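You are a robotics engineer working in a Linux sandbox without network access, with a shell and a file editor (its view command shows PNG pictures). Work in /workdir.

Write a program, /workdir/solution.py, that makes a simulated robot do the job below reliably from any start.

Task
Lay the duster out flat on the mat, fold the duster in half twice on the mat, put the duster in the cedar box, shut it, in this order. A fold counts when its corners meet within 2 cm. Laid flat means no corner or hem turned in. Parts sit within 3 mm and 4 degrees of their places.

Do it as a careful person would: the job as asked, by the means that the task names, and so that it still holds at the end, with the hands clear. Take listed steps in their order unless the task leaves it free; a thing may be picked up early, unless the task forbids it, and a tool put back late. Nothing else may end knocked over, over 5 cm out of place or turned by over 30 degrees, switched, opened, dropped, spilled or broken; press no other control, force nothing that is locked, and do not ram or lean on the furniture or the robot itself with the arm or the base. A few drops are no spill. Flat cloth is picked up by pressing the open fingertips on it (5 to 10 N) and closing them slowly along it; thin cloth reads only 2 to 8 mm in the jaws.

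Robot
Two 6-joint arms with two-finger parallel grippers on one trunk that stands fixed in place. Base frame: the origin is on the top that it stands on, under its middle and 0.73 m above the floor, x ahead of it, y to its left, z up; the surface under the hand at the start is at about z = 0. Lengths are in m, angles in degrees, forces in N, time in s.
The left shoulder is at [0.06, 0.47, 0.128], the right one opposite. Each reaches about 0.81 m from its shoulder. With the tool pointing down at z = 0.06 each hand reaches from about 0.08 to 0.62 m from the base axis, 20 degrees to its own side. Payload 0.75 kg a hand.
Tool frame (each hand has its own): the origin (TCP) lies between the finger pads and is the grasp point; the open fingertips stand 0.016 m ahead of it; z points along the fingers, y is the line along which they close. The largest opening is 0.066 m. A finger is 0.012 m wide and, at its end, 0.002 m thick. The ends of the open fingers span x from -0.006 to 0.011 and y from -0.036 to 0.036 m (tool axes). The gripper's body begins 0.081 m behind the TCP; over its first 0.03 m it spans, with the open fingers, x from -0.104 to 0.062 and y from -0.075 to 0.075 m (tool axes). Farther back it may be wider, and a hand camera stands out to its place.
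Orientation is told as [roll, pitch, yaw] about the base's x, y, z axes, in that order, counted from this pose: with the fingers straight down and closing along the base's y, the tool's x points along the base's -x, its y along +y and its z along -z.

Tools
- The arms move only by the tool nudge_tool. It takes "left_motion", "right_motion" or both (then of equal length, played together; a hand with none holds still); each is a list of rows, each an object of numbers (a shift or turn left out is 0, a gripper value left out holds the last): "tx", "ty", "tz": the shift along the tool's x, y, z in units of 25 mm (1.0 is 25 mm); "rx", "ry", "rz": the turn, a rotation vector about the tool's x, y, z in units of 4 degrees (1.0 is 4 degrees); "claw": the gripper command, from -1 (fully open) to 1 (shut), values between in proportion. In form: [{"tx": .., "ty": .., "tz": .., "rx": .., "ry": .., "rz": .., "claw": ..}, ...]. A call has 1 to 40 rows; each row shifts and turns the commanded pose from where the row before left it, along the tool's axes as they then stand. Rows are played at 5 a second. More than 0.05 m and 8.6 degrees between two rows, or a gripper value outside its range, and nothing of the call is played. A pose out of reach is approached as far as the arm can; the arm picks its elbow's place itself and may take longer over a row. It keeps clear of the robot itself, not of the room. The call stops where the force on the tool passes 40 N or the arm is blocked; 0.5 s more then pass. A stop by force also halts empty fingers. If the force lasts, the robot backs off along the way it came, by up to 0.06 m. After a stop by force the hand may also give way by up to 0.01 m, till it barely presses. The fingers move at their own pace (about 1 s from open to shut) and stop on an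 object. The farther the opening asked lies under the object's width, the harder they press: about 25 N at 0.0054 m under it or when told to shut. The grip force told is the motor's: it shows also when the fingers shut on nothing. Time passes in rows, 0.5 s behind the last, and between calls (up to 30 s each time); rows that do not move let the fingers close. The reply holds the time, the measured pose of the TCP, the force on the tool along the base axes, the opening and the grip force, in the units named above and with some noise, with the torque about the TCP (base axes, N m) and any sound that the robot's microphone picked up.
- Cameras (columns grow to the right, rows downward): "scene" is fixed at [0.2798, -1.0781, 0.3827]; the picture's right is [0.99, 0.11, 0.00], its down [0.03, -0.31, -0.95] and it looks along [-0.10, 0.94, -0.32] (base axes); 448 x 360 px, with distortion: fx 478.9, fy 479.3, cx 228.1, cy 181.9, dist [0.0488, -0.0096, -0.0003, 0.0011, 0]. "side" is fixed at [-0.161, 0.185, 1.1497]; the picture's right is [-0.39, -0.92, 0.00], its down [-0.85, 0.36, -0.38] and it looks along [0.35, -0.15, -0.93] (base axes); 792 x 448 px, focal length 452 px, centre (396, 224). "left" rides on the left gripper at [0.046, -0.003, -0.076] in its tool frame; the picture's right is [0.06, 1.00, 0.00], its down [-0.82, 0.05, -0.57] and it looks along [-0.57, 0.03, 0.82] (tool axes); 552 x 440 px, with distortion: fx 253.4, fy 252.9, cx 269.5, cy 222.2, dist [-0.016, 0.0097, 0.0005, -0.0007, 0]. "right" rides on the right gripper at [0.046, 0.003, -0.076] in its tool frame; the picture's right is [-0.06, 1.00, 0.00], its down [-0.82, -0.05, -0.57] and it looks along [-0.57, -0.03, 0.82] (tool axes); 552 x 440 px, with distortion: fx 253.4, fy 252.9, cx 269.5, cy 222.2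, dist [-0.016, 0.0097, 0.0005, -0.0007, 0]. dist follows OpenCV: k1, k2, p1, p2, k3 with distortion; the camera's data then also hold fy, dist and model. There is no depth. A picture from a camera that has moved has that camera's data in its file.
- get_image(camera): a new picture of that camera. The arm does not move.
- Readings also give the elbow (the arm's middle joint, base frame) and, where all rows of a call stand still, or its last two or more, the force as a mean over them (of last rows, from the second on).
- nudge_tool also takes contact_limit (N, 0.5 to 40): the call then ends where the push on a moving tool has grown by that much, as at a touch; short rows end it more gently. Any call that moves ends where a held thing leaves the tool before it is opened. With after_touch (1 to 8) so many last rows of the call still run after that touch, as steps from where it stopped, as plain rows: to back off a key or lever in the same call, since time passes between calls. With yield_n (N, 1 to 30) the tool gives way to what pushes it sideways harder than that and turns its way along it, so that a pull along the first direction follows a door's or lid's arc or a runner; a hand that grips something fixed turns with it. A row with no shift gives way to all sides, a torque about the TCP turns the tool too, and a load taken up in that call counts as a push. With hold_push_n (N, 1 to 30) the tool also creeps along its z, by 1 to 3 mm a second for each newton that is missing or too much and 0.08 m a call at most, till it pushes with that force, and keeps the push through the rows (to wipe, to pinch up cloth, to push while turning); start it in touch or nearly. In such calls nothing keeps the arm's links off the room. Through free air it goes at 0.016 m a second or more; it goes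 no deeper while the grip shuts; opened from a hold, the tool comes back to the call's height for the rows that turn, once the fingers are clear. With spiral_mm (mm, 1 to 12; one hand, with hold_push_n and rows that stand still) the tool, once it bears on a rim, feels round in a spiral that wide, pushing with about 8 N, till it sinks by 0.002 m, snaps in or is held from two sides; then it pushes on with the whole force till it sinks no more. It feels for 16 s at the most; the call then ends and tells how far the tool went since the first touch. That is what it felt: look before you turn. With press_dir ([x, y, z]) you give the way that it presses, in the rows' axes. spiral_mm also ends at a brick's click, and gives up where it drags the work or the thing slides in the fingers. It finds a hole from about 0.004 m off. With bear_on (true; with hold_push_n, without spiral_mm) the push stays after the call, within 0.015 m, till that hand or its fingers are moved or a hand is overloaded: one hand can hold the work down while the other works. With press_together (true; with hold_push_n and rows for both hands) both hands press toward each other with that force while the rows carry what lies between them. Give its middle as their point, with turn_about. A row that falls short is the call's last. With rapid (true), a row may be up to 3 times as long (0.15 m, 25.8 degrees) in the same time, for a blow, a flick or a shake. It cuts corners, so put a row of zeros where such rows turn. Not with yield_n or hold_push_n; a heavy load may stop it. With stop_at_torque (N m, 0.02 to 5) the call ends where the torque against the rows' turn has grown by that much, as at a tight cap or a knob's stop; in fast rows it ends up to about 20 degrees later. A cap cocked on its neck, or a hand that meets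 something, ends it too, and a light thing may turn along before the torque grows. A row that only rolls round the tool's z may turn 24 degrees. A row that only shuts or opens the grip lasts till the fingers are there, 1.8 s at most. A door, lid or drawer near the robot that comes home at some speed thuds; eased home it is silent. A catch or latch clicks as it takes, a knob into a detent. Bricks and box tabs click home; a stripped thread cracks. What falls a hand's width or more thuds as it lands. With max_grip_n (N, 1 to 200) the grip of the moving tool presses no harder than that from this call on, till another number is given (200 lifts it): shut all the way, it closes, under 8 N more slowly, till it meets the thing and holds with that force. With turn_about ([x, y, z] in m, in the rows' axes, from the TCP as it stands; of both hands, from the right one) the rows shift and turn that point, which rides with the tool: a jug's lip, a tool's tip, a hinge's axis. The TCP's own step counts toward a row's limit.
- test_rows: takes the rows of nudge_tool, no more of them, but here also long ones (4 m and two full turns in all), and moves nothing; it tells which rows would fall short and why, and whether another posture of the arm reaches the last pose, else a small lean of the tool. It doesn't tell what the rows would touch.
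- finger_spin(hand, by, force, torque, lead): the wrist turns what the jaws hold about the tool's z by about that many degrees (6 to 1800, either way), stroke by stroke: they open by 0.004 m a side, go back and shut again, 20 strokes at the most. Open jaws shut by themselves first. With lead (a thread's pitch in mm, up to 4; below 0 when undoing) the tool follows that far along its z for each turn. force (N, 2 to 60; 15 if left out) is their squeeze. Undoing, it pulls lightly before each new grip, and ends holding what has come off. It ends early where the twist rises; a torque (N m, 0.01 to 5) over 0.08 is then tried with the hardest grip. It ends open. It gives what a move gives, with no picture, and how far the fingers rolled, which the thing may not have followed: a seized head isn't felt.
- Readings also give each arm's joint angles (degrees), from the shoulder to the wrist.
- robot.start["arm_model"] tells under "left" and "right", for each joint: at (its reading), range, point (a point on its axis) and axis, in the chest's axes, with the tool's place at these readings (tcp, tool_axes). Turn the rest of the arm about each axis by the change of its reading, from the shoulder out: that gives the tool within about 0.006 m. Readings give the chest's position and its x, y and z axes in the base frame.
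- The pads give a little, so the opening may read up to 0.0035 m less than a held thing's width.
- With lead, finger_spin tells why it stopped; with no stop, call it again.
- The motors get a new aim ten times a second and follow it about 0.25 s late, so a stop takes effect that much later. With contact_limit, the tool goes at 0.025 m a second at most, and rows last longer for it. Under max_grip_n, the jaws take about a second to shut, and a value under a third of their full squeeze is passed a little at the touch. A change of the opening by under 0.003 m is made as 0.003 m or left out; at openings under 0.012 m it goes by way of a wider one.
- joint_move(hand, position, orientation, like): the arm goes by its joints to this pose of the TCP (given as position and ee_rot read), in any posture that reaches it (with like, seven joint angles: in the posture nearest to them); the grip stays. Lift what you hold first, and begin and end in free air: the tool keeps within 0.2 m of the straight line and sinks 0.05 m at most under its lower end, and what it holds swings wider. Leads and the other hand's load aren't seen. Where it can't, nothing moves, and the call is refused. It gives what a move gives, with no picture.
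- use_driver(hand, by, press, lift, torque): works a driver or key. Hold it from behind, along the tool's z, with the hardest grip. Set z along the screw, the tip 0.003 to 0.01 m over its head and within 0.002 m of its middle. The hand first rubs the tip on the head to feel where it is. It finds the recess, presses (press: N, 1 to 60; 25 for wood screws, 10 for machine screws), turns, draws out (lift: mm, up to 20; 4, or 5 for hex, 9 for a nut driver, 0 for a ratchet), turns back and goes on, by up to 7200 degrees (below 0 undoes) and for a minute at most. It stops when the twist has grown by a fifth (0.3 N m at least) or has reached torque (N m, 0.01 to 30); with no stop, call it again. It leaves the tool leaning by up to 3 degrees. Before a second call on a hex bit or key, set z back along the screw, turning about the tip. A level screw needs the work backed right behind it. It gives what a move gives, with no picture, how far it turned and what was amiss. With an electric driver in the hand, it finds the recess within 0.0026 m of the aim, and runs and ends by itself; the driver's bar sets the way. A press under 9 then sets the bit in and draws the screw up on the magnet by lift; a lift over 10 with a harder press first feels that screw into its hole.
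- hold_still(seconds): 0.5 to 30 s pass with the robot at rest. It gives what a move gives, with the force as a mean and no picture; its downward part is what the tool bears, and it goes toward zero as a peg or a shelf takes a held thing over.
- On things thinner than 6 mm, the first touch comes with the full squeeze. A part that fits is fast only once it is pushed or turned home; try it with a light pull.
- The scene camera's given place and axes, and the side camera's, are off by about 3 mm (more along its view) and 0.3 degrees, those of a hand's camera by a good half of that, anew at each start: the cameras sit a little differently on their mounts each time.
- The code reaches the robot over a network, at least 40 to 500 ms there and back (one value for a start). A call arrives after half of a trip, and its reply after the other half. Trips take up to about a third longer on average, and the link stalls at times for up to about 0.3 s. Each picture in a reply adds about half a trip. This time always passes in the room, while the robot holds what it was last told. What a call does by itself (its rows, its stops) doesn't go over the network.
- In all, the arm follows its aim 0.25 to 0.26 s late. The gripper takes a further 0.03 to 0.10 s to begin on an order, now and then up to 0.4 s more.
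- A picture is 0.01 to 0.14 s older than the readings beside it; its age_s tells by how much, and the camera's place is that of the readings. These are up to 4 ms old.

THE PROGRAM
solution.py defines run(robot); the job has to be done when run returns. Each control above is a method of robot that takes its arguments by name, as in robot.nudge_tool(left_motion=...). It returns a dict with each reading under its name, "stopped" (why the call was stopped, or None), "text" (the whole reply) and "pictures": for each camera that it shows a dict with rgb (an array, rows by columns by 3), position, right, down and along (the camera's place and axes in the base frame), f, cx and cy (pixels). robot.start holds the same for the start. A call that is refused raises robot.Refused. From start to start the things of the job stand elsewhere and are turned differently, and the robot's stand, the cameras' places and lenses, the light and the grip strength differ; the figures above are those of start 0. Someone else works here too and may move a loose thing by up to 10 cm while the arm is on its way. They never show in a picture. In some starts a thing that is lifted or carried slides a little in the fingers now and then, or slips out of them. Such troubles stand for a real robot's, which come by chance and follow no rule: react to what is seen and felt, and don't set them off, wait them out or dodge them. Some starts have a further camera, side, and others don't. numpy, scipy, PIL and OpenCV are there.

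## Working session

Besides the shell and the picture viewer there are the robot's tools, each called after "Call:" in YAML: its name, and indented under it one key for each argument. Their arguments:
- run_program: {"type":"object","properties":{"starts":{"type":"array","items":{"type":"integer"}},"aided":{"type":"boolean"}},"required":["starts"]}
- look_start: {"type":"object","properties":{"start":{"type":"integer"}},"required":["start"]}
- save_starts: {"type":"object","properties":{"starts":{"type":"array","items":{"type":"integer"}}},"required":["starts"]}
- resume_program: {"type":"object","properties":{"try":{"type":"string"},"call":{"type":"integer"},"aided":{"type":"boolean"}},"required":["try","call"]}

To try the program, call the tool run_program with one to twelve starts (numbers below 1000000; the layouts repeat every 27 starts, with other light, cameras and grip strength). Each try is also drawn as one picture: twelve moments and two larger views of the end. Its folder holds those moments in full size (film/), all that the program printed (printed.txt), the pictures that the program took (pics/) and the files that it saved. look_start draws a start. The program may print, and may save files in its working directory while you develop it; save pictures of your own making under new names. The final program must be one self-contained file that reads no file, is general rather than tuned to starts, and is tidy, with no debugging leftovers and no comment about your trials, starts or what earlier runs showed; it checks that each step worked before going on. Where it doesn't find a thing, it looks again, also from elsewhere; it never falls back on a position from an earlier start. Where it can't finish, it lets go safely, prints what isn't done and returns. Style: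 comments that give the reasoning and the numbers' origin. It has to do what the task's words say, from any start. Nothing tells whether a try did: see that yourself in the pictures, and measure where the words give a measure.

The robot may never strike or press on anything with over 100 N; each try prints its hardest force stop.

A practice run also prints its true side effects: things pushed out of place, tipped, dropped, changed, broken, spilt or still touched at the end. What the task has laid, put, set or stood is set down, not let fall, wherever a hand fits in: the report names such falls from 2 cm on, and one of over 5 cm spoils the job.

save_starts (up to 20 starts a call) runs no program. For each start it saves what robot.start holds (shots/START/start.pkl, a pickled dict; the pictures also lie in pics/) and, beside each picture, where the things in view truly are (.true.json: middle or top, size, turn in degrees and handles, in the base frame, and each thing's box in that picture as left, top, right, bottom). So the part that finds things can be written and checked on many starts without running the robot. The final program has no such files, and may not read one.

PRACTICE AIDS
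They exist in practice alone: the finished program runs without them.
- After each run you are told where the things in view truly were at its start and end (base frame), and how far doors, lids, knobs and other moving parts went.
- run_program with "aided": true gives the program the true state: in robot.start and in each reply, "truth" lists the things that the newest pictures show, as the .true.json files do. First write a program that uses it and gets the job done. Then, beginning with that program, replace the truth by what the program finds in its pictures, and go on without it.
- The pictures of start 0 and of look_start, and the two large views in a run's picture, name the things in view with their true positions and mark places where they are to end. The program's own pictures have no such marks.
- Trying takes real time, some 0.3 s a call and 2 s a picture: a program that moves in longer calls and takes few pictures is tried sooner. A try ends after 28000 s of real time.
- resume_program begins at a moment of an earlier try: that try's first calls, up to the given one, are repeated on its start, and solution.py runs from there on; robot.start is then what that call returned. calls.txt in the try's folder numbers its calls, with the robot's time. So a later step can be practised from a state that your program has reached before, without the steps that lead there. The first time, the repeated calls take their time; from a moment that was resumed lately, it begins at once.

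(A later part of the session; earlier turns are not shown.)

```bash
cd /workdir && ls src && wc -l src/* && cat exp.py && cat src/90_job.py
```

```text
10_base.py
20_arm.py
30_view.py
40_mat.py
50_cloth.py
55_box.py
58_scout.py
60_hands.py
70_flat.py
75_fold.py
80_lid.py
90_job.py
    96 src/10_base.py
   286 src/20_arm.py
    85 src/30_view.py
   172 src/40_mat.py
   164 src/50_cloth.py
   123 src/55_box.py
   176 src/58_scout.py
   297 src/60_hands.py
   120 src/70_flat.py
   199 src/75_fold.py
    60 src/80_lid.py
   273 src/90_job.py
  2051 total
MOST_LAYS=14; MOST_ROUNDS=2
# ---------------------------------------------------------------- the job

MOST_LAYS = 40          # in all; a duster that behaves needs four or five
MOST_ROUNDS = 5         # of laying out, folding and stowing


class Job:
    STEPS = ("lay the duster out flat", "fold it once", "fold it again", "put it in the box", "shut the box")

    def __init__(self, robot):
        self.rig = Rig(robot)
        self.scout = Scout(self.rig)
        self.chance = np.random.default_rng(0)
        self.done = 0                       # how many of the steps hold
        self.lays = 0
        self.last_seen = self.box = None
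        self.hem_laid = 0.0                 # the bearing of the hem that was laid last
        self.brushed = []                   # where corners have been brushed since the last lay

    @property
    def place(self):
        """The flat duster's middle: as near as the mast allows, and wholly on the mat."""
        return self.scout.on_mat(0.06, -0.015)

    def lowest(self, place):
        return LID_ON_BOX + 0.016 if self.scout.wooden(place) else 0.015

    def let_go(self):
        let_go(self.rig, self.rig.arms, self.lowest)

    def look(self, radius=0.19, height=0.003):
        outline = self.scout.duster(self.last_seen, radius, height)
        self.last_seen = outline.middle
        return outline

    def find_box(self):
        self.box = self.scout.find("box", box_in, [] if self.box is None else [self.box[0]])

    def within_box(self, places):
        """How far these places lie inside the box's walls."""
        middle, yaw = self.box
        return BOX_INNER / 2 - np.abs((places - middle) @ spin("z", yaw)[:2, :2]).max(-1)

    def shift_onto_mat(self, quad):
        """The shift that puts all corners 6 mm inside the mat's edge; zero if they are on it."""
        corners, room = self.scout.from_mat(quad.corners), MAT_SIZE / 2
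        if np.abs(corners).max() < room - 0.002:
            return vec(0, 0)
        shift = np.minimum(room - 0.008 - corners.max(0), 0) + np.maximum(0.008 - room - corners.min(0), 0)
        return self.scout.calibration.mat[:2, :2] @ shift

    # ------------------------------------------------------------ laying out

    def fetches(self, outline):
        """Plans that bring the cloth back to the mat from the box or from its board."""
        self.find_box()
        places, depth = outline.chart.places[outline.mask], outline.depth[outline.mask]
        # The open fingers need 35 mm to the walls, on either side of them.
        free = np.abs(self.within_box(places) + 0.004) > 0.04
        spot = places[np.argmax(np.minimum(depth, 0.03) + 0.03 * free)]
        floor = BOX_FLOOR if self.scout.wooden(spot) else 0.0
        for turn in (0, 90):
            yield from one_handed(self.rig.left, spot, heading(self.box[1] + turn), self.place, floor)

    def ways_to_spread(self, outline, history):
        """The next moves, best first, as (kind, plans).

        Hung by a corner, the heap shows the corner across from it.  Hung by those two, it shows a
        whole hem.  Hung by a hem, it opens; each further hem takes out what the last one left.
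        """
        rig, lays = self.rig, [None] + [kind for kind in history if kind not in ("missed", "slide", "brush")]
        last, place = lays[-1], self.place + vec(0, self.chance.uniform(-0.005, 0.005))
        stuck = lays[-3:] == ["hem"] * 3 and outline.openness < 0.8
        deep = last == "hem" and outline.openness < 0.62
        # A corner that neither brushing nor a further lay has opened is curled under the cloth.
        flip = [kind for kind, _ in itertools.groupby(history) if kind != "missed"][-3:] == ["brush", "hem", "brush"]
        if (last in ("ends", "hem") or outline.openness > 0.7) and not stuck:
            hems = []
            for doubt, first, end in outline.hems():
                way = bearing(outline.rim[end] - outline.rim[first])
                if last == "ends":
                    # That lay leaves a triangle: its far side is a bend, its left side a single hem.
                    doubt += 9 * (abs(wrap(way - 90)) < 20) - 3 * (abs(wrap(way + 135)) < 30)
                elif last in ("hem", "flip"):
                    # The hem that was just laid keeps what its pinches have caught.
                    doubt += 1.5 * (abs(wrap(way - self.hem_laid)) < 45)
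                hems.append((doubt, first, end))
            for rank, (doubt, first, end) in enumerate(sorted(hems)):
                if doubt < 4.5:
                    # With the best hem out of reach, the cloth goes where both hands reach all of it.
                    goal = place + min(rank, 1) * vec(0.05, 0.065)
                    yield "flip" if flip else "hem", lays_by_a_hem(rig, outline, goal, first, end, flip, deep)
        if last == "corner" or (last != "ends" and outline.openness > 0.45):
            yield "ends", lays_by_both_ends(rig, outline, place)
        yield "corner", lays_by_a_corner(rig, outline, place)

    def ways_to_finish(self, quad, history):
        """The moves for a cloth that lies open but for a corner, or flat but over the mat's edge."""
        if quad.is_flat() and history[-3:] != ["slide"] * 3:
            yield "slide", slides(self.rig, quad, self.shift_onto_mat(quad))
        for index in np.argsort(-quad.blunt):
            corner = quad.corners[index]
            if quad.is_open() and quad.blunt[index] > 0.008 and all(norm(corner - done) > 0.05 for done in self.brushed):
                self.brushed.append(corner)
                yield "brush", brushes(self.rig, quad, index)

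    def next_move(self, quad, history):
        outline = quad.outline
        self.scout.rest()
        if self.scout.wooden(outline.chart.places[outline.mask]).mean() < 0.5:
            moves = itertools.chain(self.ways_to_finish(quad, history), self.ways_to_spread(outline, history))
            if history[-2:] == ["missed"] * 2:
                moves = [("corner", lays_from_anywhere(self.rig, outline, self.place, self.chance))]
            for kind, makers in moves:
                plan = first_feasible(self.rig, makers, self.scout.wooden)
                if plan:
                    return kind, plan
        plan = first_feasible(self.rig, self.fetches(outline))
        if plan is None:
            raise Trouble("no hand can take hold of the duster where it lies")
        return "fetch", plan

    def make_move(self, kind, plan):
        """Tells what became of the move: its kind, 'missed' or 'lost'."""
        if kind in ("slide", "brush"):
            plan.carry(self.rig)
            return kind
        if not plan.take(self.rig):
            return "missed"
        self.last_seen, self.brushed = self.place, []
        # A hem is laid briskly, so that the far corners keep trailing.
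        if not plan.carry(self.rig, 0.4 if kind in ("hem", "flip") else 0.22):
            return "lost"
        if kind in ("hem", "flip"):
            self.hem_laid = 90 * np.sign(plan.end[0] - plan.start[0])
            smooth_and_let_go(self.rig, plan.turned, plan.bite)
        return kind

    def lay_out(self):
        history = []
        while True:
            quad = Quad(self.look())
            if quad.is_flat() and not self.shift_onto_mat(quad).any():
                quad = self.scout.inspect(quad)
                if quad.is_flat() and not self.shift_onto_mat(quad).any():
                    return quad
            if self.lays == MOST_LAYS:
                raise Trouble("the duster will not lie flat")
            self.lays += 1
            move = self.next_move(quad, history)
            try:
                history.append(self.make_move(*move))
            except Trouble:
                history.append("missed")
            self.let_go()

    # ------------------------------------------------------------ folding and stowing

    def attempt(self, plan):
        """True if the hands got hold of the cloth and kept it to the end."""
        try:
            return plan.take(self.rig) and plan.carry(self.rig)
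        except Trouble:
            return False

    def fold(self, quad, folds, before, after):
        """Folds a cloth that measures 'before' into one that measures 'after'."""
        for _ in range(3):
            self.scout.rest()
            plan = first_feasible(self.rig, folds(self.rig, quad, self.place), self.scout.wooden)
            if plan is None:
                raise Trouble("the hands cannot fold the duster where it lies")
            if self.attempt(plan):
                self.last_seen = self.place + vec(-0.03 * (after == PACKET), 0.035)
            self.let_go()
            quad = Quad(self.look(0.17, 0.005))
            if quad.is_folded(*after) and norm(self.shift_onto_mat(quad)) < 0.02:
                return quad
            if not quad.is_folded(*before):
                break
        raise Trouble("the fold's corners do not meet")

    def stow(self, packet):
        for _ in range(3):
            self.find_box()
            self.scout.rest()
            plan = first_feasible(self.rig, stows(self.rig, packet, self.box))
            if plan is None:
                raise Trouble("the hands cannot take the folded duster where it lies")
            if self.attempt(plan):
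                return self.check_stowed()
            self.let_go()
            packet = Quad(self.look(0.12, 0.005))
            if not packet.is_folded(*PACKET) or self.scout.wooden(packet.middle):
                break
        raise Trouble("the folded duster was not carried to the box")

    def check_stowed(self):
        self.find_box()
        self.last_seen = self.box[0]
        outline = Outline(self.box[0], BOX_FLOOR + 0.006, self.scout.wooden)
        outline.add(self.rig.left.view)
        if outline.mask is None or self.within_box(outline.close().rim).min() < -0.004:
            raise Trouble("the duster is not wholly in the box")
        if not Quad(outline).is_folded(*PACKET):
            raise Trouble("the duster came unfolded in the box")

    def fold_into_box(self):
        """A step that fails has spoiled the ones before it, so they are done again."""
        for rounds_left in reversed(range(MOST_ROUNDS)):
            try:
                self.done = 0
                quad = self.lay_out()
                self.done = 1
                quad = self.fold(quad, first_folds, SQUARE, STRIP)
                self.done = 2
                quad = self.fold(quad, second_folds, STRIP, PACKET)
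                self.done = 3
                self.stow(quad)
                self.done = 4
                return
            except Trouble as trouble:
                if not rounds_left or self.lays == MOST_LAYS:
                    raise
                print(f"Starting over: {trouble}.")
                self.let_go()

    # ------------------------------------------------------------ shutting

    def lid_seen(self, view):
        """The lid's middle, its yaw, and the height of its upper face: on the board or on the box."""
        for height in (LID_ON_BOARD, LID_ON_BOX):
            found = lid_in(view, height)
            if found and abs(found[2]) < 0.02:
                return found[0], found[1], height + found[2]
        return None

    def shut(self):
        guesses = []
        for _ in range(6):
            middle, yaw, height = self.scout.find("lid", self.lid_seen, guesses)
            on_box = height > (LID_ON_BOARD + LID_ON_BOX) / 2
            # A lid whose plug has not entered stands 3 mm or more too high.
            if on_box and height < LID_ON_BOX + 0.002 and norm(middle - self.box[0]) < 0.006:
                self.done = 5
                return
            level = max(height, LID_ON_BOX) if on_box else LID_ON_BOARD
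            plan = first_feasible(self.rig, (lambda: Shut(self.rig.left, (middle, yaw), level, self.box, hand_yaw)
                                             for hand_yaw in (-45, -70, -20, 0, -90)))
            if plan is None:
                raise Trouble("the hand cannot take the lid where it lies")
            plan.carry(self.rig)
            guesses = [self.box[0], middle]
        raise Trouble("the lid does not go home")

    def withdraw(self):
        self.let_go()
        self.scout.rest()


def run(robot):
    job = Job(robot)
    try:
        job.scout.calibrate()
        job.fold_into_box()
        job.shut()
        print("Done: the duster is folded twice and lies in the shut box.")
    except Trouble as trouble:
        print(f"Gave up: {trouble}.  Not done: {'; '.join(Job.STEPS[job.done:])}.")
    try:
        job.withdraw()
    except Trouble as trouble:
        print(f"The hands could not be drawn back: {trouble}.")
```

```bash
cd /workdir && cat src/75_fold.py
```

```text
# ---------------------------------------------------------------- plans for folding and stowing

def first_folds(rig, flat, place):
    """Pinched up by the middles of its side hems, the cloth hangs in two equal halves: that is the fold.

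    The hands then turn a quarter and lay it over to the left.
    """
    right, left = flat.at(0.5, 0), flat.at(0.5, 1)
    along = unit(left - right)
    spots = left - 0.022 * along, right + 0.022 * along
    for end_y, way, crease, lean in itertools.product((0.095, 0.075, 0.055), (0.18, 0.16), (180, 0), (9, 13)):
        grips = {arm: Grip(spot, attitude(bearing(along) + 90 + 90 * side_of(arm), lean))
                 for arm, spot in zip(rig.arms, spots)}
        end = place + vec(-0.004, end_y)
        yield lambda: Lay(grips, 0.044, 0.13, end - vec(0, way), end, wrap(crease - bearing(along)))


class TurnOver:
    """A plan for the second fold: the strip's far end is turned over onto its near end.

    A pinch from above would leave the lower layer behind.  So the left hand pinches the crease, which
    joins the layers, and lifts it.  The right hand puts a finger into the gap, runs it along under
    the far edge and takes the two corners by their faces.
    """

    BITE, OPENING = 0.03, 0.05              # of the left hand and of the right
    # The holds and the finger's entry, as distances from the far edge and from the strip's side.  They
    # leave 13 mm between the left fingers and the right hand's upper one.
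    CREASE_HOLD, CORNER_HOLD, ENTRY = (0.055, 0.022), (0.028, 0.02), (0.014, 0.038)
    # On its run the finger pushes the cloth ahead of it: back from the far edge, and toward the hems.
    PUSHED_BACK, PUSHED_ASIDE = 0.008, 0.012
    LIFT, SKIM = 0.028, 0.007               # the heights of the lifted crease and of the finger under it

    def __init__(self, rig, strip, near_end, lean):
        left, right = rig.arms
        ahead = self.ahead = unit(strip.at(1, 0.5) - strip.at(0, 0.5))
        aside = self.aside = across(ahead)
        yaw = bearing(ahead)
        # The strip is first drawn ahead, so that the left hand ends clear of the mast.
        self.drag = ahead * max(0.01, near_end - strip.at(0, 1)[0])
        self.target = strip.at(0, 0) + self.drag
        self.drag = self.drag + self.PUSHED_ASIDE * aside
        self.starts, self.ends = {}, {}
        for arm, side, (depth, inset) in ((left, 1, self.CREASE_HOLD), (right, 0, self.CORNER_HOLD)):
            inward = unit(strip.at(1, 1 - side) - strip.at(1, side)) * inset
            self.starts[arm] = strip.at(1, side) - depth * ahead + inward
            self.ends[arm] = strip.at(0, side) + self.drag + depth * ahead - side_of(arm) * inset * aside
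        self.ends[right] -= self.PUSHED_BACK * ahead
        # The inner finger stays put, while the outer one pushes the crease up against it.
        self.grips = {left: Grip(self.starts[left] + aside * self.BITE / 2, attitude(yaw, lean), -aside)}
        # Each hand's axes at the start, at the top and at the end.  Both keep their wrists outward.
        tilt = lambda degrees: rotation(-vec(ahead, 0) * np.radians(degrees))
        self.axes = {left: (tilt(25) @ attitude(yaw, lean), attitude(yaw - 90, 42), tilt(35) @ attitude(yaw - 180, 20)),
                     right: (beak(heading(yaw + 150), 50, -90), attitude(yaw + 90, 36), beak(heading(yaw + 30), 45, 90))}
        self.heights = {left: (self.LIFT, 0.02), right: (0.02, 0.012)}
        # Lifted, the crease gives way toward the hems, or it would draw them after it.
        self.lift = [tip_pose(vec(self.starts[left], 0.015), attitude(yaw, lean)),
                     tip_pose(vec(self.starts[left] - 0.005 * aside, self.LIFT), self.axes[left][0])]
        gap = strip.at(1, 1) - self.ENTRY[1] * aside
        self.run = [gap + 0.014 * ahead, gap - self.ENTRY[0] * ahead, self.starts[right]]
        self.before = skimming(self.run[0] + 0.008 * ahead, self.axes[right][0], self.OPENING, 0.016)

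    def arc(self, shares, shift=0.0):
        """Stages of the turn.  It is flatter than a half circle, so the cloth never pulls taut."""
        stages = []
        for share in shares:
            stages.append({})
            for arm, axes in self.axes.items():
                start, end = self.starts[arm] + self.drag, self.ends[arm] + shift
                half = int(share > 0.5)
                R = between(pose_of(0, axes[half]), pose_of(0, axes[half + 1]), 2 * share - half)[:3, :3]
                height = np.interp(share, (0, 1), self.heights[arm]) + 0.33 * norm(end - start) * np.sin(np.pi * share)
                stages[-1][arm] = tip_pose(vec(start + (end - start) * (1 - np.cos(np.pi * share)) / 2, height), R)
        return stages

    def reach_in(self, rig):
        return rig.route({rig.right: shifted(self.before, vec(0.02 * self.ahead, 0.05))}) + [{rig.right: self.before}]

    def stages(self, rig):
        run = [{rig.right: skimming(place, self.axes[rig.right][0], self.OPENING, self.SKIM)} for place in self.run]
        return (approach(rig, hover(self.grips)) + [{rig.left: pose} for pose in self.lift]
                + self.reach_in(rig) + run + self.arc(np.linspace(0, 1, 9)))

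    def take(self, rig):
        if not pinch(rig, self.grips, self.BITE, 6.0) or rig.move({rig.left: self.lift}, speed=0.06):
            return False
        rig.settle({rig.left: self.lift[-1]}, tries=2)
        if rig.follow(self.reach_in(rig), speed=0.2, opening=self.OPENING):
            return False
        rig.settle({rig.right: self.before}, within=0.002, tries=1)
        shut = scoop(rig, rig.right, self.run, self.axes[rig.right][0], self.OPENING, self.SKIM)
        # Two flat layers read 2.4 mm, and one reads half of that.
        if shut and holding(rig.arms) and rig.right.width > 0.0017:
            return True
        draw_out(rig, [rig.right])
        return False

    def corner_shift(self, view):
        """How far the near corner lies from where it is expected: the stiff crease pushes it about."""
        chart = Chart(self.target, 0.1, 0.001)
        cloth = chart.draw(view, (hues(view)[0] > ORANGE) & (view.rgb[..., 0] > 0.4 * view.arm.grey[0]), 0.002) > 0.5
        places = chart.places[grow(shrink(cloth, 1), 1)] - self.target
        if len(places):
            shift = places[np.argmin(places @ (self.ahead + self.aside))]
            if norm(shift) < 0.04:
                return shift
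        return vec(0, 0)

    def carry(self, rig):
        """True if the cloth stayed in both hands until it lay."""
        if rig.follow(self.arc(np.linspace(0, 0.87, 8)), speed=0.1) or not holding(rig.arms):
            return False
        last, = self.arc([1.0], self.corner_shift(rig.look(rig.right)))
        rig.move(last, speed=0.06)
        rig.settle(last, tries=2)
        draw_out(rig, rig.arms)
        return True


def second_folds(rig, strip, place):
    for near_end, lean in itertools.product((-0.105, -0.09), (30, 36)):
        yield lambda: TurnOver(rig, strip, place[0] + near_end, lean)


class Stow:
    """A plan: the left hand takes the packet well inside its left side and lays it into the box.

    Held on a crease, the layers would fan out as they hang; held far from both creases, they cannot.
    But cloth does not slide up a finger.  So the right hand first nips the closed corner, which stands
    off the mat, and lifts it: the left hand's finger then gets under that side without touching it.
    """

    OPENING, LIFT = 0.04, 0.055             # of the right hand
    # The fingertips' way down, as (distance past the box's middle, height).  The packet hangs 0.09 m
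    # below them: its low end brushes over the rim, and so trails when it lands.
    WAY_IN = ((-0.12, 0.19), (-0.12, 0.16), (-0.08, 0.135), (-0.045, 0.105), (-0.015, 0.072), (0.005, 0.047),
              (0.02, 0.035))
    OFF_MIDDLE = 0.013                      # how much nearer than the side's middle the left hand holds

    def __init__(self, rig, packet, box, skew):
        left, right = rig.arms
        ahead, out = unit(packet.at(1, 0.5) - packet.at(0, 0.5)), unit(packet.at(1, 1) - packet.middle)
        aside, yaw = across(ahead), bearing(ahead)
        reach = packet.outline.rim @ out
        corner = packet.outline.rim[reach > reach.max() - 0.015].mean(0)
        corner = corner + out * (reach.max() - corner @ out)
        self.nip, self.R = [corner + 0.012 * out, corner - 0.018 * out], beak(heading(yaw + 180 - skew), 45, -90)
        self.before = {right: skimming(self.nip[0], self.R, self.OPENING, 0.012)}
        # As it lifts, the right hand swings its wrist out of the left one's way.
        self.lift = tip_pose(vec(self.nip[1] - 0.006 * out, self.LIFT), beak(heading(yaw + 165 - skew), 68, -90))
        edge, R = packet.at(0.5, 1) - 0.012 * out, beak(-aside, 45, 90)
        self.entry, *self.run = [skimming(edge + way * aside, R, FULL_OPENING, height)
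                                 for way, height in ((0.022, 0.012), (0.022, 0.006), (-0.025, 0.006))]
        inward = heading(yaw + 90 + wrap(box[1] - yaw, 90))
        held, middle = tip_of(self.run[-1])[:2], box[0] + self.OFF_MIDDLE * across(inward)
        way_in = [tip_pose(vec(middle + way * inward, height), beak(-inward, 35, 90)) for way, height in self.WAY_IN]
        self.way = [tip_pose(vec(held - 0.005 * aside, 0.06), R), tip_pose(vec(held - 0.03 * aside, 0.13), R),
                    tip_pose(vec((held + tip_of(way_in[0])[:2]) / 2, 0.185), R)] + way_in

    def stages(self, rig):
        left, right = rig.arms
        return (approach(rig, self.before) + [{right: self.lift}] + approach(rig, {left: self.entry})
                + [{left: self.run[-1]}, {right: shifted(self.lift, -0.05 * self.lift[:3, 2])}]
                + [{left: pose} for pose in self.way])

    def take(self, rig):
        left, right = rig.arms
        come_to(rig, self.before, self.OPENING)
        # Lower than 3 mm the fingertip sticks on the mat; the packet's corner is 10 mm high and more.
        if (scoop(rig, right, self.nip, self.R, self.OPENING, 0.004)
                and not rig.move({right: self.lift}, speed=0.06) and holding([right])):
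            rig.settle({right: self.lift}, tries=1)
            come_to(rig, {left: self.entry}, FULL_OPENING)
            lead = left.aim[:3, 3] - left.pose[:3, 3]
            if not rig.move({left: [shifted(pose, lead) for pose in self.run]}, speed=0.04):
                for _ in range(3):
                    if not rig.play({left: [(None, now) for now in vec(np.linspace(left.width, 0, 8)[1:], 0, 0)]}):
                        break
            if not holding([left]):
                draw_out(rig, [left])
        draw_out(rig, [right])
        return holding([left]) and left.width < 0.012

    def carry(self, rig):
        """True if the packet stayed in the hand until it lay in the box."""
        arm = rig.left
        rig.travel({rig.right: resting_pose(rig.right)})
        if rig.move({arm: self.way}, speed=0.1) or not holding([arm]):
            return False
        pose = arm.aim
        upward = pose[:3, 1] * np.sign(pose[2, 1])
        rig.play({arm: [(shifted(pose, upward * opening / 2), opening) for opening in (0.007, 0.014, 0.02, 0.02)]})
        rig.move({arm: [shifted(arm.aim, -pose[:3, 2] * way) for way in (0.03, 0.1)]}, speed=0.07)
        return True


def stows(rig, packet, box):
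    for skew in (15, 25, 35):
        yield lambda: Stow(rig, packet, box, skew)
```

```bash
cd /workdir && cat src/10_base.py src/20_arm.py
```

```text
import itertools
import re

import cv2
import numpy as np
from scipy import ndimage
from scipy.optimize import least_squares

# ---------------------------------------------------------------- geometry

UP = np.array([0.0, 0.0, 1.0])
FINGERS_DOWN = np.diag([-1.0, 1.0, -1.0])   # the tool's axes at roll = pitch = yaw = 0
TIP_AHEAD = 0.016                           # fingertips ahead of the TCP
FULL_OPENING = 0.066


class Trouble(Exception):
    """A step cannot be carried out as planned."""


def vec(*parts):
    return np.hstack(parts).astype(float)


def norm(v):
    return float(np.linalg.norm(v))


def unit(v):
    return np.asarray(v, float) / max(norm(v), 1e-12)


def heading(degrees):
    return vec(np.cos(np.radians(degrees)), np.sin(np.radians(degrees)))


def bearing(v):
    return float(np.degrees(np.arctan2(v[1], v[0])))


def across(v):
    """The level vector a quarter turn to the left of v."""
    return vec(-v[1], v[0])


def wrap(angle, period=360.0):
    return (angle + period / 2) % period - period / 2


def rotation(rotvec):
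    return cv2.Rodrigues(np.asarray(rotvec, float))[0]


def rotvec_of(R):
    axis = 0.5 * vec(R[2, 1] - R[1, 2], R[0, 2] - R[2, 0], R[1, 0] - R[0, 1])
    cosine = (np.trace(R) - 1) / 2
    if cosine < -0.99:
        return cv2.Rodrigues(np.ascontiguousarray(R))[0].ravel()
    return unit(axis) * np.arctan2(norm(axis), cosine)


def spin(axis, degrees):
    return rotation(np.eye(3)["xyz".index(axis)] * np.radians(degrees))


def pose_of(position, R):
    T = np.eye(4)
    T[:3, :3], T[:3, 3] = R, position
    return T


def inverse(T):
    return pose_of(-T[:3, :3].T @ T[:3, 3], T[:3, :3].T)


def shifted(T, by):
    return pose_of(T[:3, 3] + by, T[:3, :3])


def between(A, B, share):
    turn = rotvec_of(A[:3, :3].T @ B[:3, :3])
    return pose_of(A[:3, 3] + share * (B[:3, 3] - A[:3, 3]), A[:3, :3] @ rotation(share * turn))


def attitude(yaw, lean=0.0):
    """Fingers down, closing across the yaw, leaning toward the yaw: both tips stay level."""
    return spin("z", yaw) @ spin("y", -lean) @ FINGERS_DOWN


def tip_pose(point, R):
    """The TCP's pose that puts the fingertips at this point."""
    return pose_of(point - TIP_AHEAD * R[:, 2], R)


def tip_of(T):
    return T[:3, 3] + TIP_AHEAD * T[:3, 2]
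# ---------------------------------------------------------------- the arms

# Spread of an arm's errors: six joint offsets (rad), then the shift of its foot, the shift of
# its camera on the mount (m) and the camera's turn (rad).  The sizes are those of the data sheet:
# some millimetres and 2 to 6 degrees at the tool, mostly from the light wrist joints.
ERROR_SPREAD = vec(np.radians([0.5, 0.5, 0.5, 2.5, 2.5, 3.5]), [0.006] * 3, [0.002] * 3,
                   np.radians([0.2] * 3))

# A hand as three boxes in its tool's axes: the fingers' rail, the bracket with the camera, the wrist.
# The robot's own check of its rows leaves the bracket out, so two hands are kept apart here.
HAND_PARTS = np.array([[(-0.05, -0.076, -0.105), (0.03, 0.076, -0.075)],
                       [(-0.124, -0.025, -0.145), (0.062, 0.025, -0.085)],
                       [(-0.05, -0.04, -0.2), (0.05, 0.04, -0.1)]])
HAND = np.vstack([list(itertools.product(*np.linspace(low, high, 5).T)) for low, high in HAND_PARTS])
HANDS_APART = 0.012


def placed(points, T):
    return points @ T[:3, :3].T + T[:3, 3]


def hands_gap(A, B):
    points = np.vstack([placed(HAND, inverse(A) @ B), placed(HAND, inverse(B) @ A)])[:, None]
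    outside = np.maximum(np.maximum(HAND_PARTS[:, 0] - points, points - HAND_PARTS[:, 1]), 0)
    return np.linalg.norm(outside, axis=2).min()


class Arm:
    """One arm: its readings, its kinematics and its calibration.

    Poses are true ones, in the frame that the mat's grid fixes, unless they are called 'read'.
    """

    def __init__(self, name, start):
        model = start["arm_model"][name]
        chest = pose_of(start["chest position"], np.array(start["chest axes"]).T)
        self.name = name
        self.joints = [i for i, axis in enumerate(model["axis"]) if any(axis)]
        self.axes = [unit(chest[:3, :3] @ model["axis"][i]) for i in self.joints]
        self.points = [(chest @ vec(model["point"][i], 1))[:3] for i in self.joints]
        self.rest_angles = np.radians(model["at"])[self.joints]
        self.limits = np.radians(model["range"])[self.joints]
        left, _, right = np.linalg.svd(np.array(model["tool_axes"]).T)
        self.rest_pose = chest @ pose_of(model["tcp"], left @ right)
        self.shoulder = self.points[1]
        self.errors = np.zeros(len(ERROR_SPREAD))
        self.update(start)
        self.forget_command()
        self.view = self.grey = None        # its camera's last picture, and the mat's colour in it

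    def update(self, reply):
        roll, pitch, yaw = reply[self.name + "_ee_rot"]
        R = spin("z", yaw) @ spin("y", pitch) @ spin("x", roll) @ FINGERS_DOWN
        self.read_pose = pose_of(reply[self.name + "_position"], R)
        self.angles = np.radians(reply[self.name + "_joint angles"])[self.joints]
        self.width = reply[self.name + "_width"]
        self.force = vec(reply.get(self.name + "_mean force", reply[self.name + "_ft_force"]))

    def forget_command(self):
        """After a stop or a regulated push the robot goes on from where the tool is."""
        self.command, self.command_angles = self.read_pose, self.angles

    def chain(self, angles):
        """The tool's pose at these joint angles, and the Jacobian there."""
        T, axes, points = np.eye(4), [], []
        for axis, point, change in zip(self.axes, self.points, angles - self.rest_angles):
            axes.append(T[:3, :3] @ axis)
            points.append(T[:3, :3] @ point + T[:3, 3])
            R = rotation(axis * change)
            T = T @ pose_of(point - R @ point, R)
        T = T @ self.rest_pose
        return T, np.hstack([np.cross(axes, T[:3, 3] - points), axes]).T

    def pose_at(self, angles, errors=None):
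        errors = self.errors if errors is None else errors
        return shifted(self.chain(angles + errors[:6])[0], errors[6:9])

    def correction(self, angles, errors=None):
        """What turns a read pose at these joint readings into the true one."""
        return self.pose_at(angles, errors) @ inverse(self.chain(angles)[0])

    def camera_pose(self, angles, told, errors=None):
        errors = self.errors if errors is None else errors
        return self.correction(angles, errors) @ told @ pose_of(errors[9:12], rotation(errors[12:]))

    @property
    def pose(self):
        return self.correction(self.angles) @ self.read_pose

    @property
    def aim(self):
        return self.correction(self.command_angles) @ self.command

    @property
    def tip(self):
        return tip_of(self.pose)

    def solve(self, pose, near=None, margin=2.0):
        """Joint readings that truly give this pose, or None if it is out of reach."""
        goal = shifted(pose, -self.errors[6:9])
        if near is None:
            near = self.posture_toward(pose)
        angles = near + self.errors[:6]
        for _ in range(40):
            T, J = self.chain(angles)
            miss = vec(goal[:3, 3] - T[:3, 3], rotvec_of(goal[:3, :3] @ T[:3, :3].T))
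            if norm(miss) < 2e-5:
                angles = angles - self.errors[:6]
                room = np.minimum(angles - self.limits[:, 0], self.limits[:, 1] - angles)
                # A nearly straight elbow can neither feel nor hold a height.
                bent = angles[2] > np.radians(15 + margin)
                return angles if bent and room.min() > np.radians(margin) else None
            step = np.linalg.solve(J.T @ J + 1e-6 * np.eye(6), J.T @ miss)
            angles = angles + step * min(1.0, 0.4 / np.abs(step).max())
        return None

    def posture_toward(self, pose):
        """An elbow-up posture that faces this pose, as a first guess for solve."""
        facing = bearing(pose[:3, 3] - self.shoulder)
        roll = wrap(bearing(pose[:3, 1]) - 90 - facing)
        sense = np.sign(self.axes[0][2])
        return np.radians([sense * facing, 15, 90, 0, 75, -sense * roll])

    def reaches(self, pose, margin=6.0):
        return self.solve(pose, margin=margin) is not None

    def toward(self, point, R):
        """The fingertips at this point, leaning outward from R as far as the reach calls for."""
        axis = -vec(across(unit((point - self.shoulder)[:2])), 0)
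        for lean in range(0, 58, 3):
            pose = tip_pose(point, rotation(axis * np.radians(lean)) @ R)
            if self.reaches(pose):
                return pose
        raise Trouble(f"the {self.name} arm does not reach {np.round(point, 3)}")

    def rows(self, track):
        """Rows for a list of (pose, opening), and the command that they leave."""
        rows, command, angles = [], self.command, self.command_angles
        for pose, opening in track:
            solved = None if pose is None else self.solve(pose, angles, margin=-10.0)
            angles = angles if solved is None else solved
            goal = command if pose is None else inverse(self.correction(angles)) @ pose
            step = inverse(command) @ goal
            amounts = vec(step[:3, 3] / 0.025, np.degrees(rotvec_of(step[:3, :3])) / 4)
            rows.append(dict(zip(("tx", "ty", "tz", "rx", "ry", "rz"), amounts.round(5).tolist())))
            if opening is not None:
                rows[-1]["claw"] = float(np.clip(1 - 2 * opening / FULL_OPENING, -1, 1))
            command = goal
        return rows, command, angles


class Rig:
    """Both arms and the cameras."""

    ROWS_PER_SECOND = 5
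    MOST_ROWS = 40

    def __init__(self, robot):
        self.robot = robot
        self.left, self.right = Arm("left", robot.start), Arm("right", robot.start)
        self.arms = (self.left, self.right)
        for arm in self.arms:
            self.look(arm)

    def other(self, arm):
        return self.left if arm is self.right else self.right

    def play(self, tracks, **options):
        """Plays {arm: [(pose or None, opening or None), ...]}; tells why it stopped, or None."""
        count = max(len(track) for track in tracks.values())
        tracks = {arm: track + [(None, None)] * (count - len(track)) for arm, track in tracks.items()}
        for first in range(0, count, self.MOST_ROWS):
            plans = {arm: arm.rows(track[first:first + self.MOST_ROWS]) for arm, track in tracks.items()}
            motions = {arm.name + "_motion": plan[0] for arm, plan in plans.items()}
            try:
                reply = self.robot.nudge_tool(**motions, **options)
            except self.robot.Refused as refusal:
                raise Trouble(f"a move was refused: {refusal}")
            for arm in self.arms:
                arm.update(reply)
            # Near the mast the robot may hold a hand back by a few millimetres, which cloth forgives.
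            short = [float(way) + 0.001 * float(turn)
                     for way, turn in re.findall(r"short by ([\d.]+) m and ([\d.]+) degrees", reply["text"])]
            stopped = reply["stopped"] or ("out of reach" if max(short, default=0) > 0.011 else None)
            for arm, (_, command, angles) in plans.items():
                arm.command, arm.command_angles = command, angles
                if stopped or short or "hold_push_n" in options:
                    arm.forget_command()
            if stopped:
                return stopped
        return None

    def move(self, ways, speed=0.18, opening=None, **options):
        """Moves {arm: pose or list of poses} in step along straight lines, easing in and out."""
        ways = {arm: [arm.aim] + (way if isinstance(way, list) else [way]) for arm, way in ways.items()}
        # 38 degrees a second stays under the 8.6 degrees that a plain row may turn.
        times, turn_rate = [0.0], np.radians(76 if options.get("rapid") else 38)
        for leg in range(len(next(iter(ways.values()))) - 1):
            steps = [inverse(way[leg]) @ way[leg + 1] for way in ways.values()]
            needs = [max(norm(step[:3, 3]) / speed, norm(rotvec_of(step[:3, :3])) / turn_rate) for step in steps]
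            times.append(times[-1] + max(1e-4, *needs))
        count = int(np.ceil(times[-1] * self.ROWS_PER_SECOND + 1.5))
        pace = np.minimum(1, np.minimum(np.arange(count) + 1, count - np.arange(count)) / 2)
        moments = np.cumsum(pace) / pace.sum() * times[-1]
        places = np.interp(moments, times, np.arange(len(times)))
        legs = np.minimum(places.astype(int), len(times) - 2)
        tracks = {arm: [(between(way[leg], way[leg + 1], place - leg), opening)
                        for leg, place in zip(legs, places)] for arm, way in ways.items()}
        return self.play(tracks, **options)

    @staticmethod
    def ways(stages):
        """Each arm's poses in a list of {arm: pose}; an arm that a stage leaves out waits."""
        ways = {arm: [arm.aim] for stage in stages for arm in stage}
        for stage in stages:
            for arm, way in ways.items():
                way.append(stage.get(arm, way[-1]))
        return {arm: way[1:] for arm, way in ways.items()}

    def follow(self, stages, **options):
        return self.move(self.ways(stages), **options)

    def route(self, goals):
        """Stages to {arm: pose} along straight lines in the joints, which never wind a wrist up."""
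        ends = {arm: arm.solve(pose) for arm, pose in goals.items()}
        if any(end is None for end in ends.values()):
            raise Trouble("a pose is out of reach")
        return [{arm: arm.pose_at(arm.command_angles + (end - arm.command_angles) * share)
                 for arm, end in ends.items()} for share in (0.25, 0.5, 0.75)] + [goals]

    def travel(self, goals, opening=FULL_OPENING):
        """Takes empty hands through free air."""
        stopped = self.follow(self.route(goals), speed=0.24, opening=opening)
        if stopped:
            raise Trouble(f"a hand was stopped on its way: {stopped}")

    def allows(self, stages):
        """Whether the arms get through a list of {arm: pose} without meeting the robot itself."""
        if not all(arm.reaches(pose, margin=1.0) for stage in stages for arm, pose in stage.items()):
            return False
        pair = {arm: arm.aim for arm in self.arms}
        for stage in stages:
            before, pair = pair, {**pair, **stage}
            for share in (0.5, 1.0):
                if hands_gap(*(between(before[arm], pair[arm], share) for arm in self.arms)) < HANDS_APART:
                    return False
        motions = {arm.name + "_motion": arm.rows([(pose, None) for pose in way])[0]
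                   for arm, way in self.ways(stages).items()}
        try:
            return "short" not in self.robot.test_rows(**motions)["text"]
        except self.robot.Refused:
            return False

    def settle(self, goals, within=0.0015, tries=3):
        """Friction leaves the soft joints short of their aim: aims past it by what is missing."""
        for _ in range(tries):
            misses = {arm: (goal[:3, 3] - arm.pose[:3, 3], goal[:3, :3] @ arm.pose[:3, :3].T)
                      for arm, goal in goals.items()}
            if max(norm(shift) for shift, _ in misses.values()) > 0.025:
                raise Trouble("a hand is held back from its place")
            tracks = {arm: [(pose_of(arm.aim[:3, 3] + shift, turn @ arm.aim[:3, :3]), None), (None, None)]
                      for arm, (shift, turn) in misses.items()
                      if max(norm(shift), 0.2 * norm(rotvec_of(turn))) > within}
            if not tracks:
                return
            self.play(tracks)

    def sink_toward(self, arm, goal, heights):
        """Comes down over a pose in steps, and puts right on each what the last one missed.

        A joint that turns back loses some millimetres to friction, so the hand never stops sinking.
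        """
        for height in heights:
            miss = goal[:3, 3] + UP * height - arm.pose[:3, 3]
            turn = goal[:3, :3] @ arm.pose[:3, :3].T
            aim = pose_of(arm.aim[:3, 3] + vec(miss[:2], min(miss[2], -0.001)), turn @ arm.aim[:3, :3])
            if self.play({arm: [(between(arm.aim, aim, 0.6), None), (aim, None)] + [(None, None)] * 3}):
                return

    def jaws(self, arms, opening, rows=2, **options):
        return self.play({arm: [(None, opening)] * rows for arm in arms}, **options)

    def look(self, arm):
        picture = self.robot.get_image(camera=arm.name)["pictures"][arm.name]
        arm.view = View(picture, arm)
        return arm.view
```

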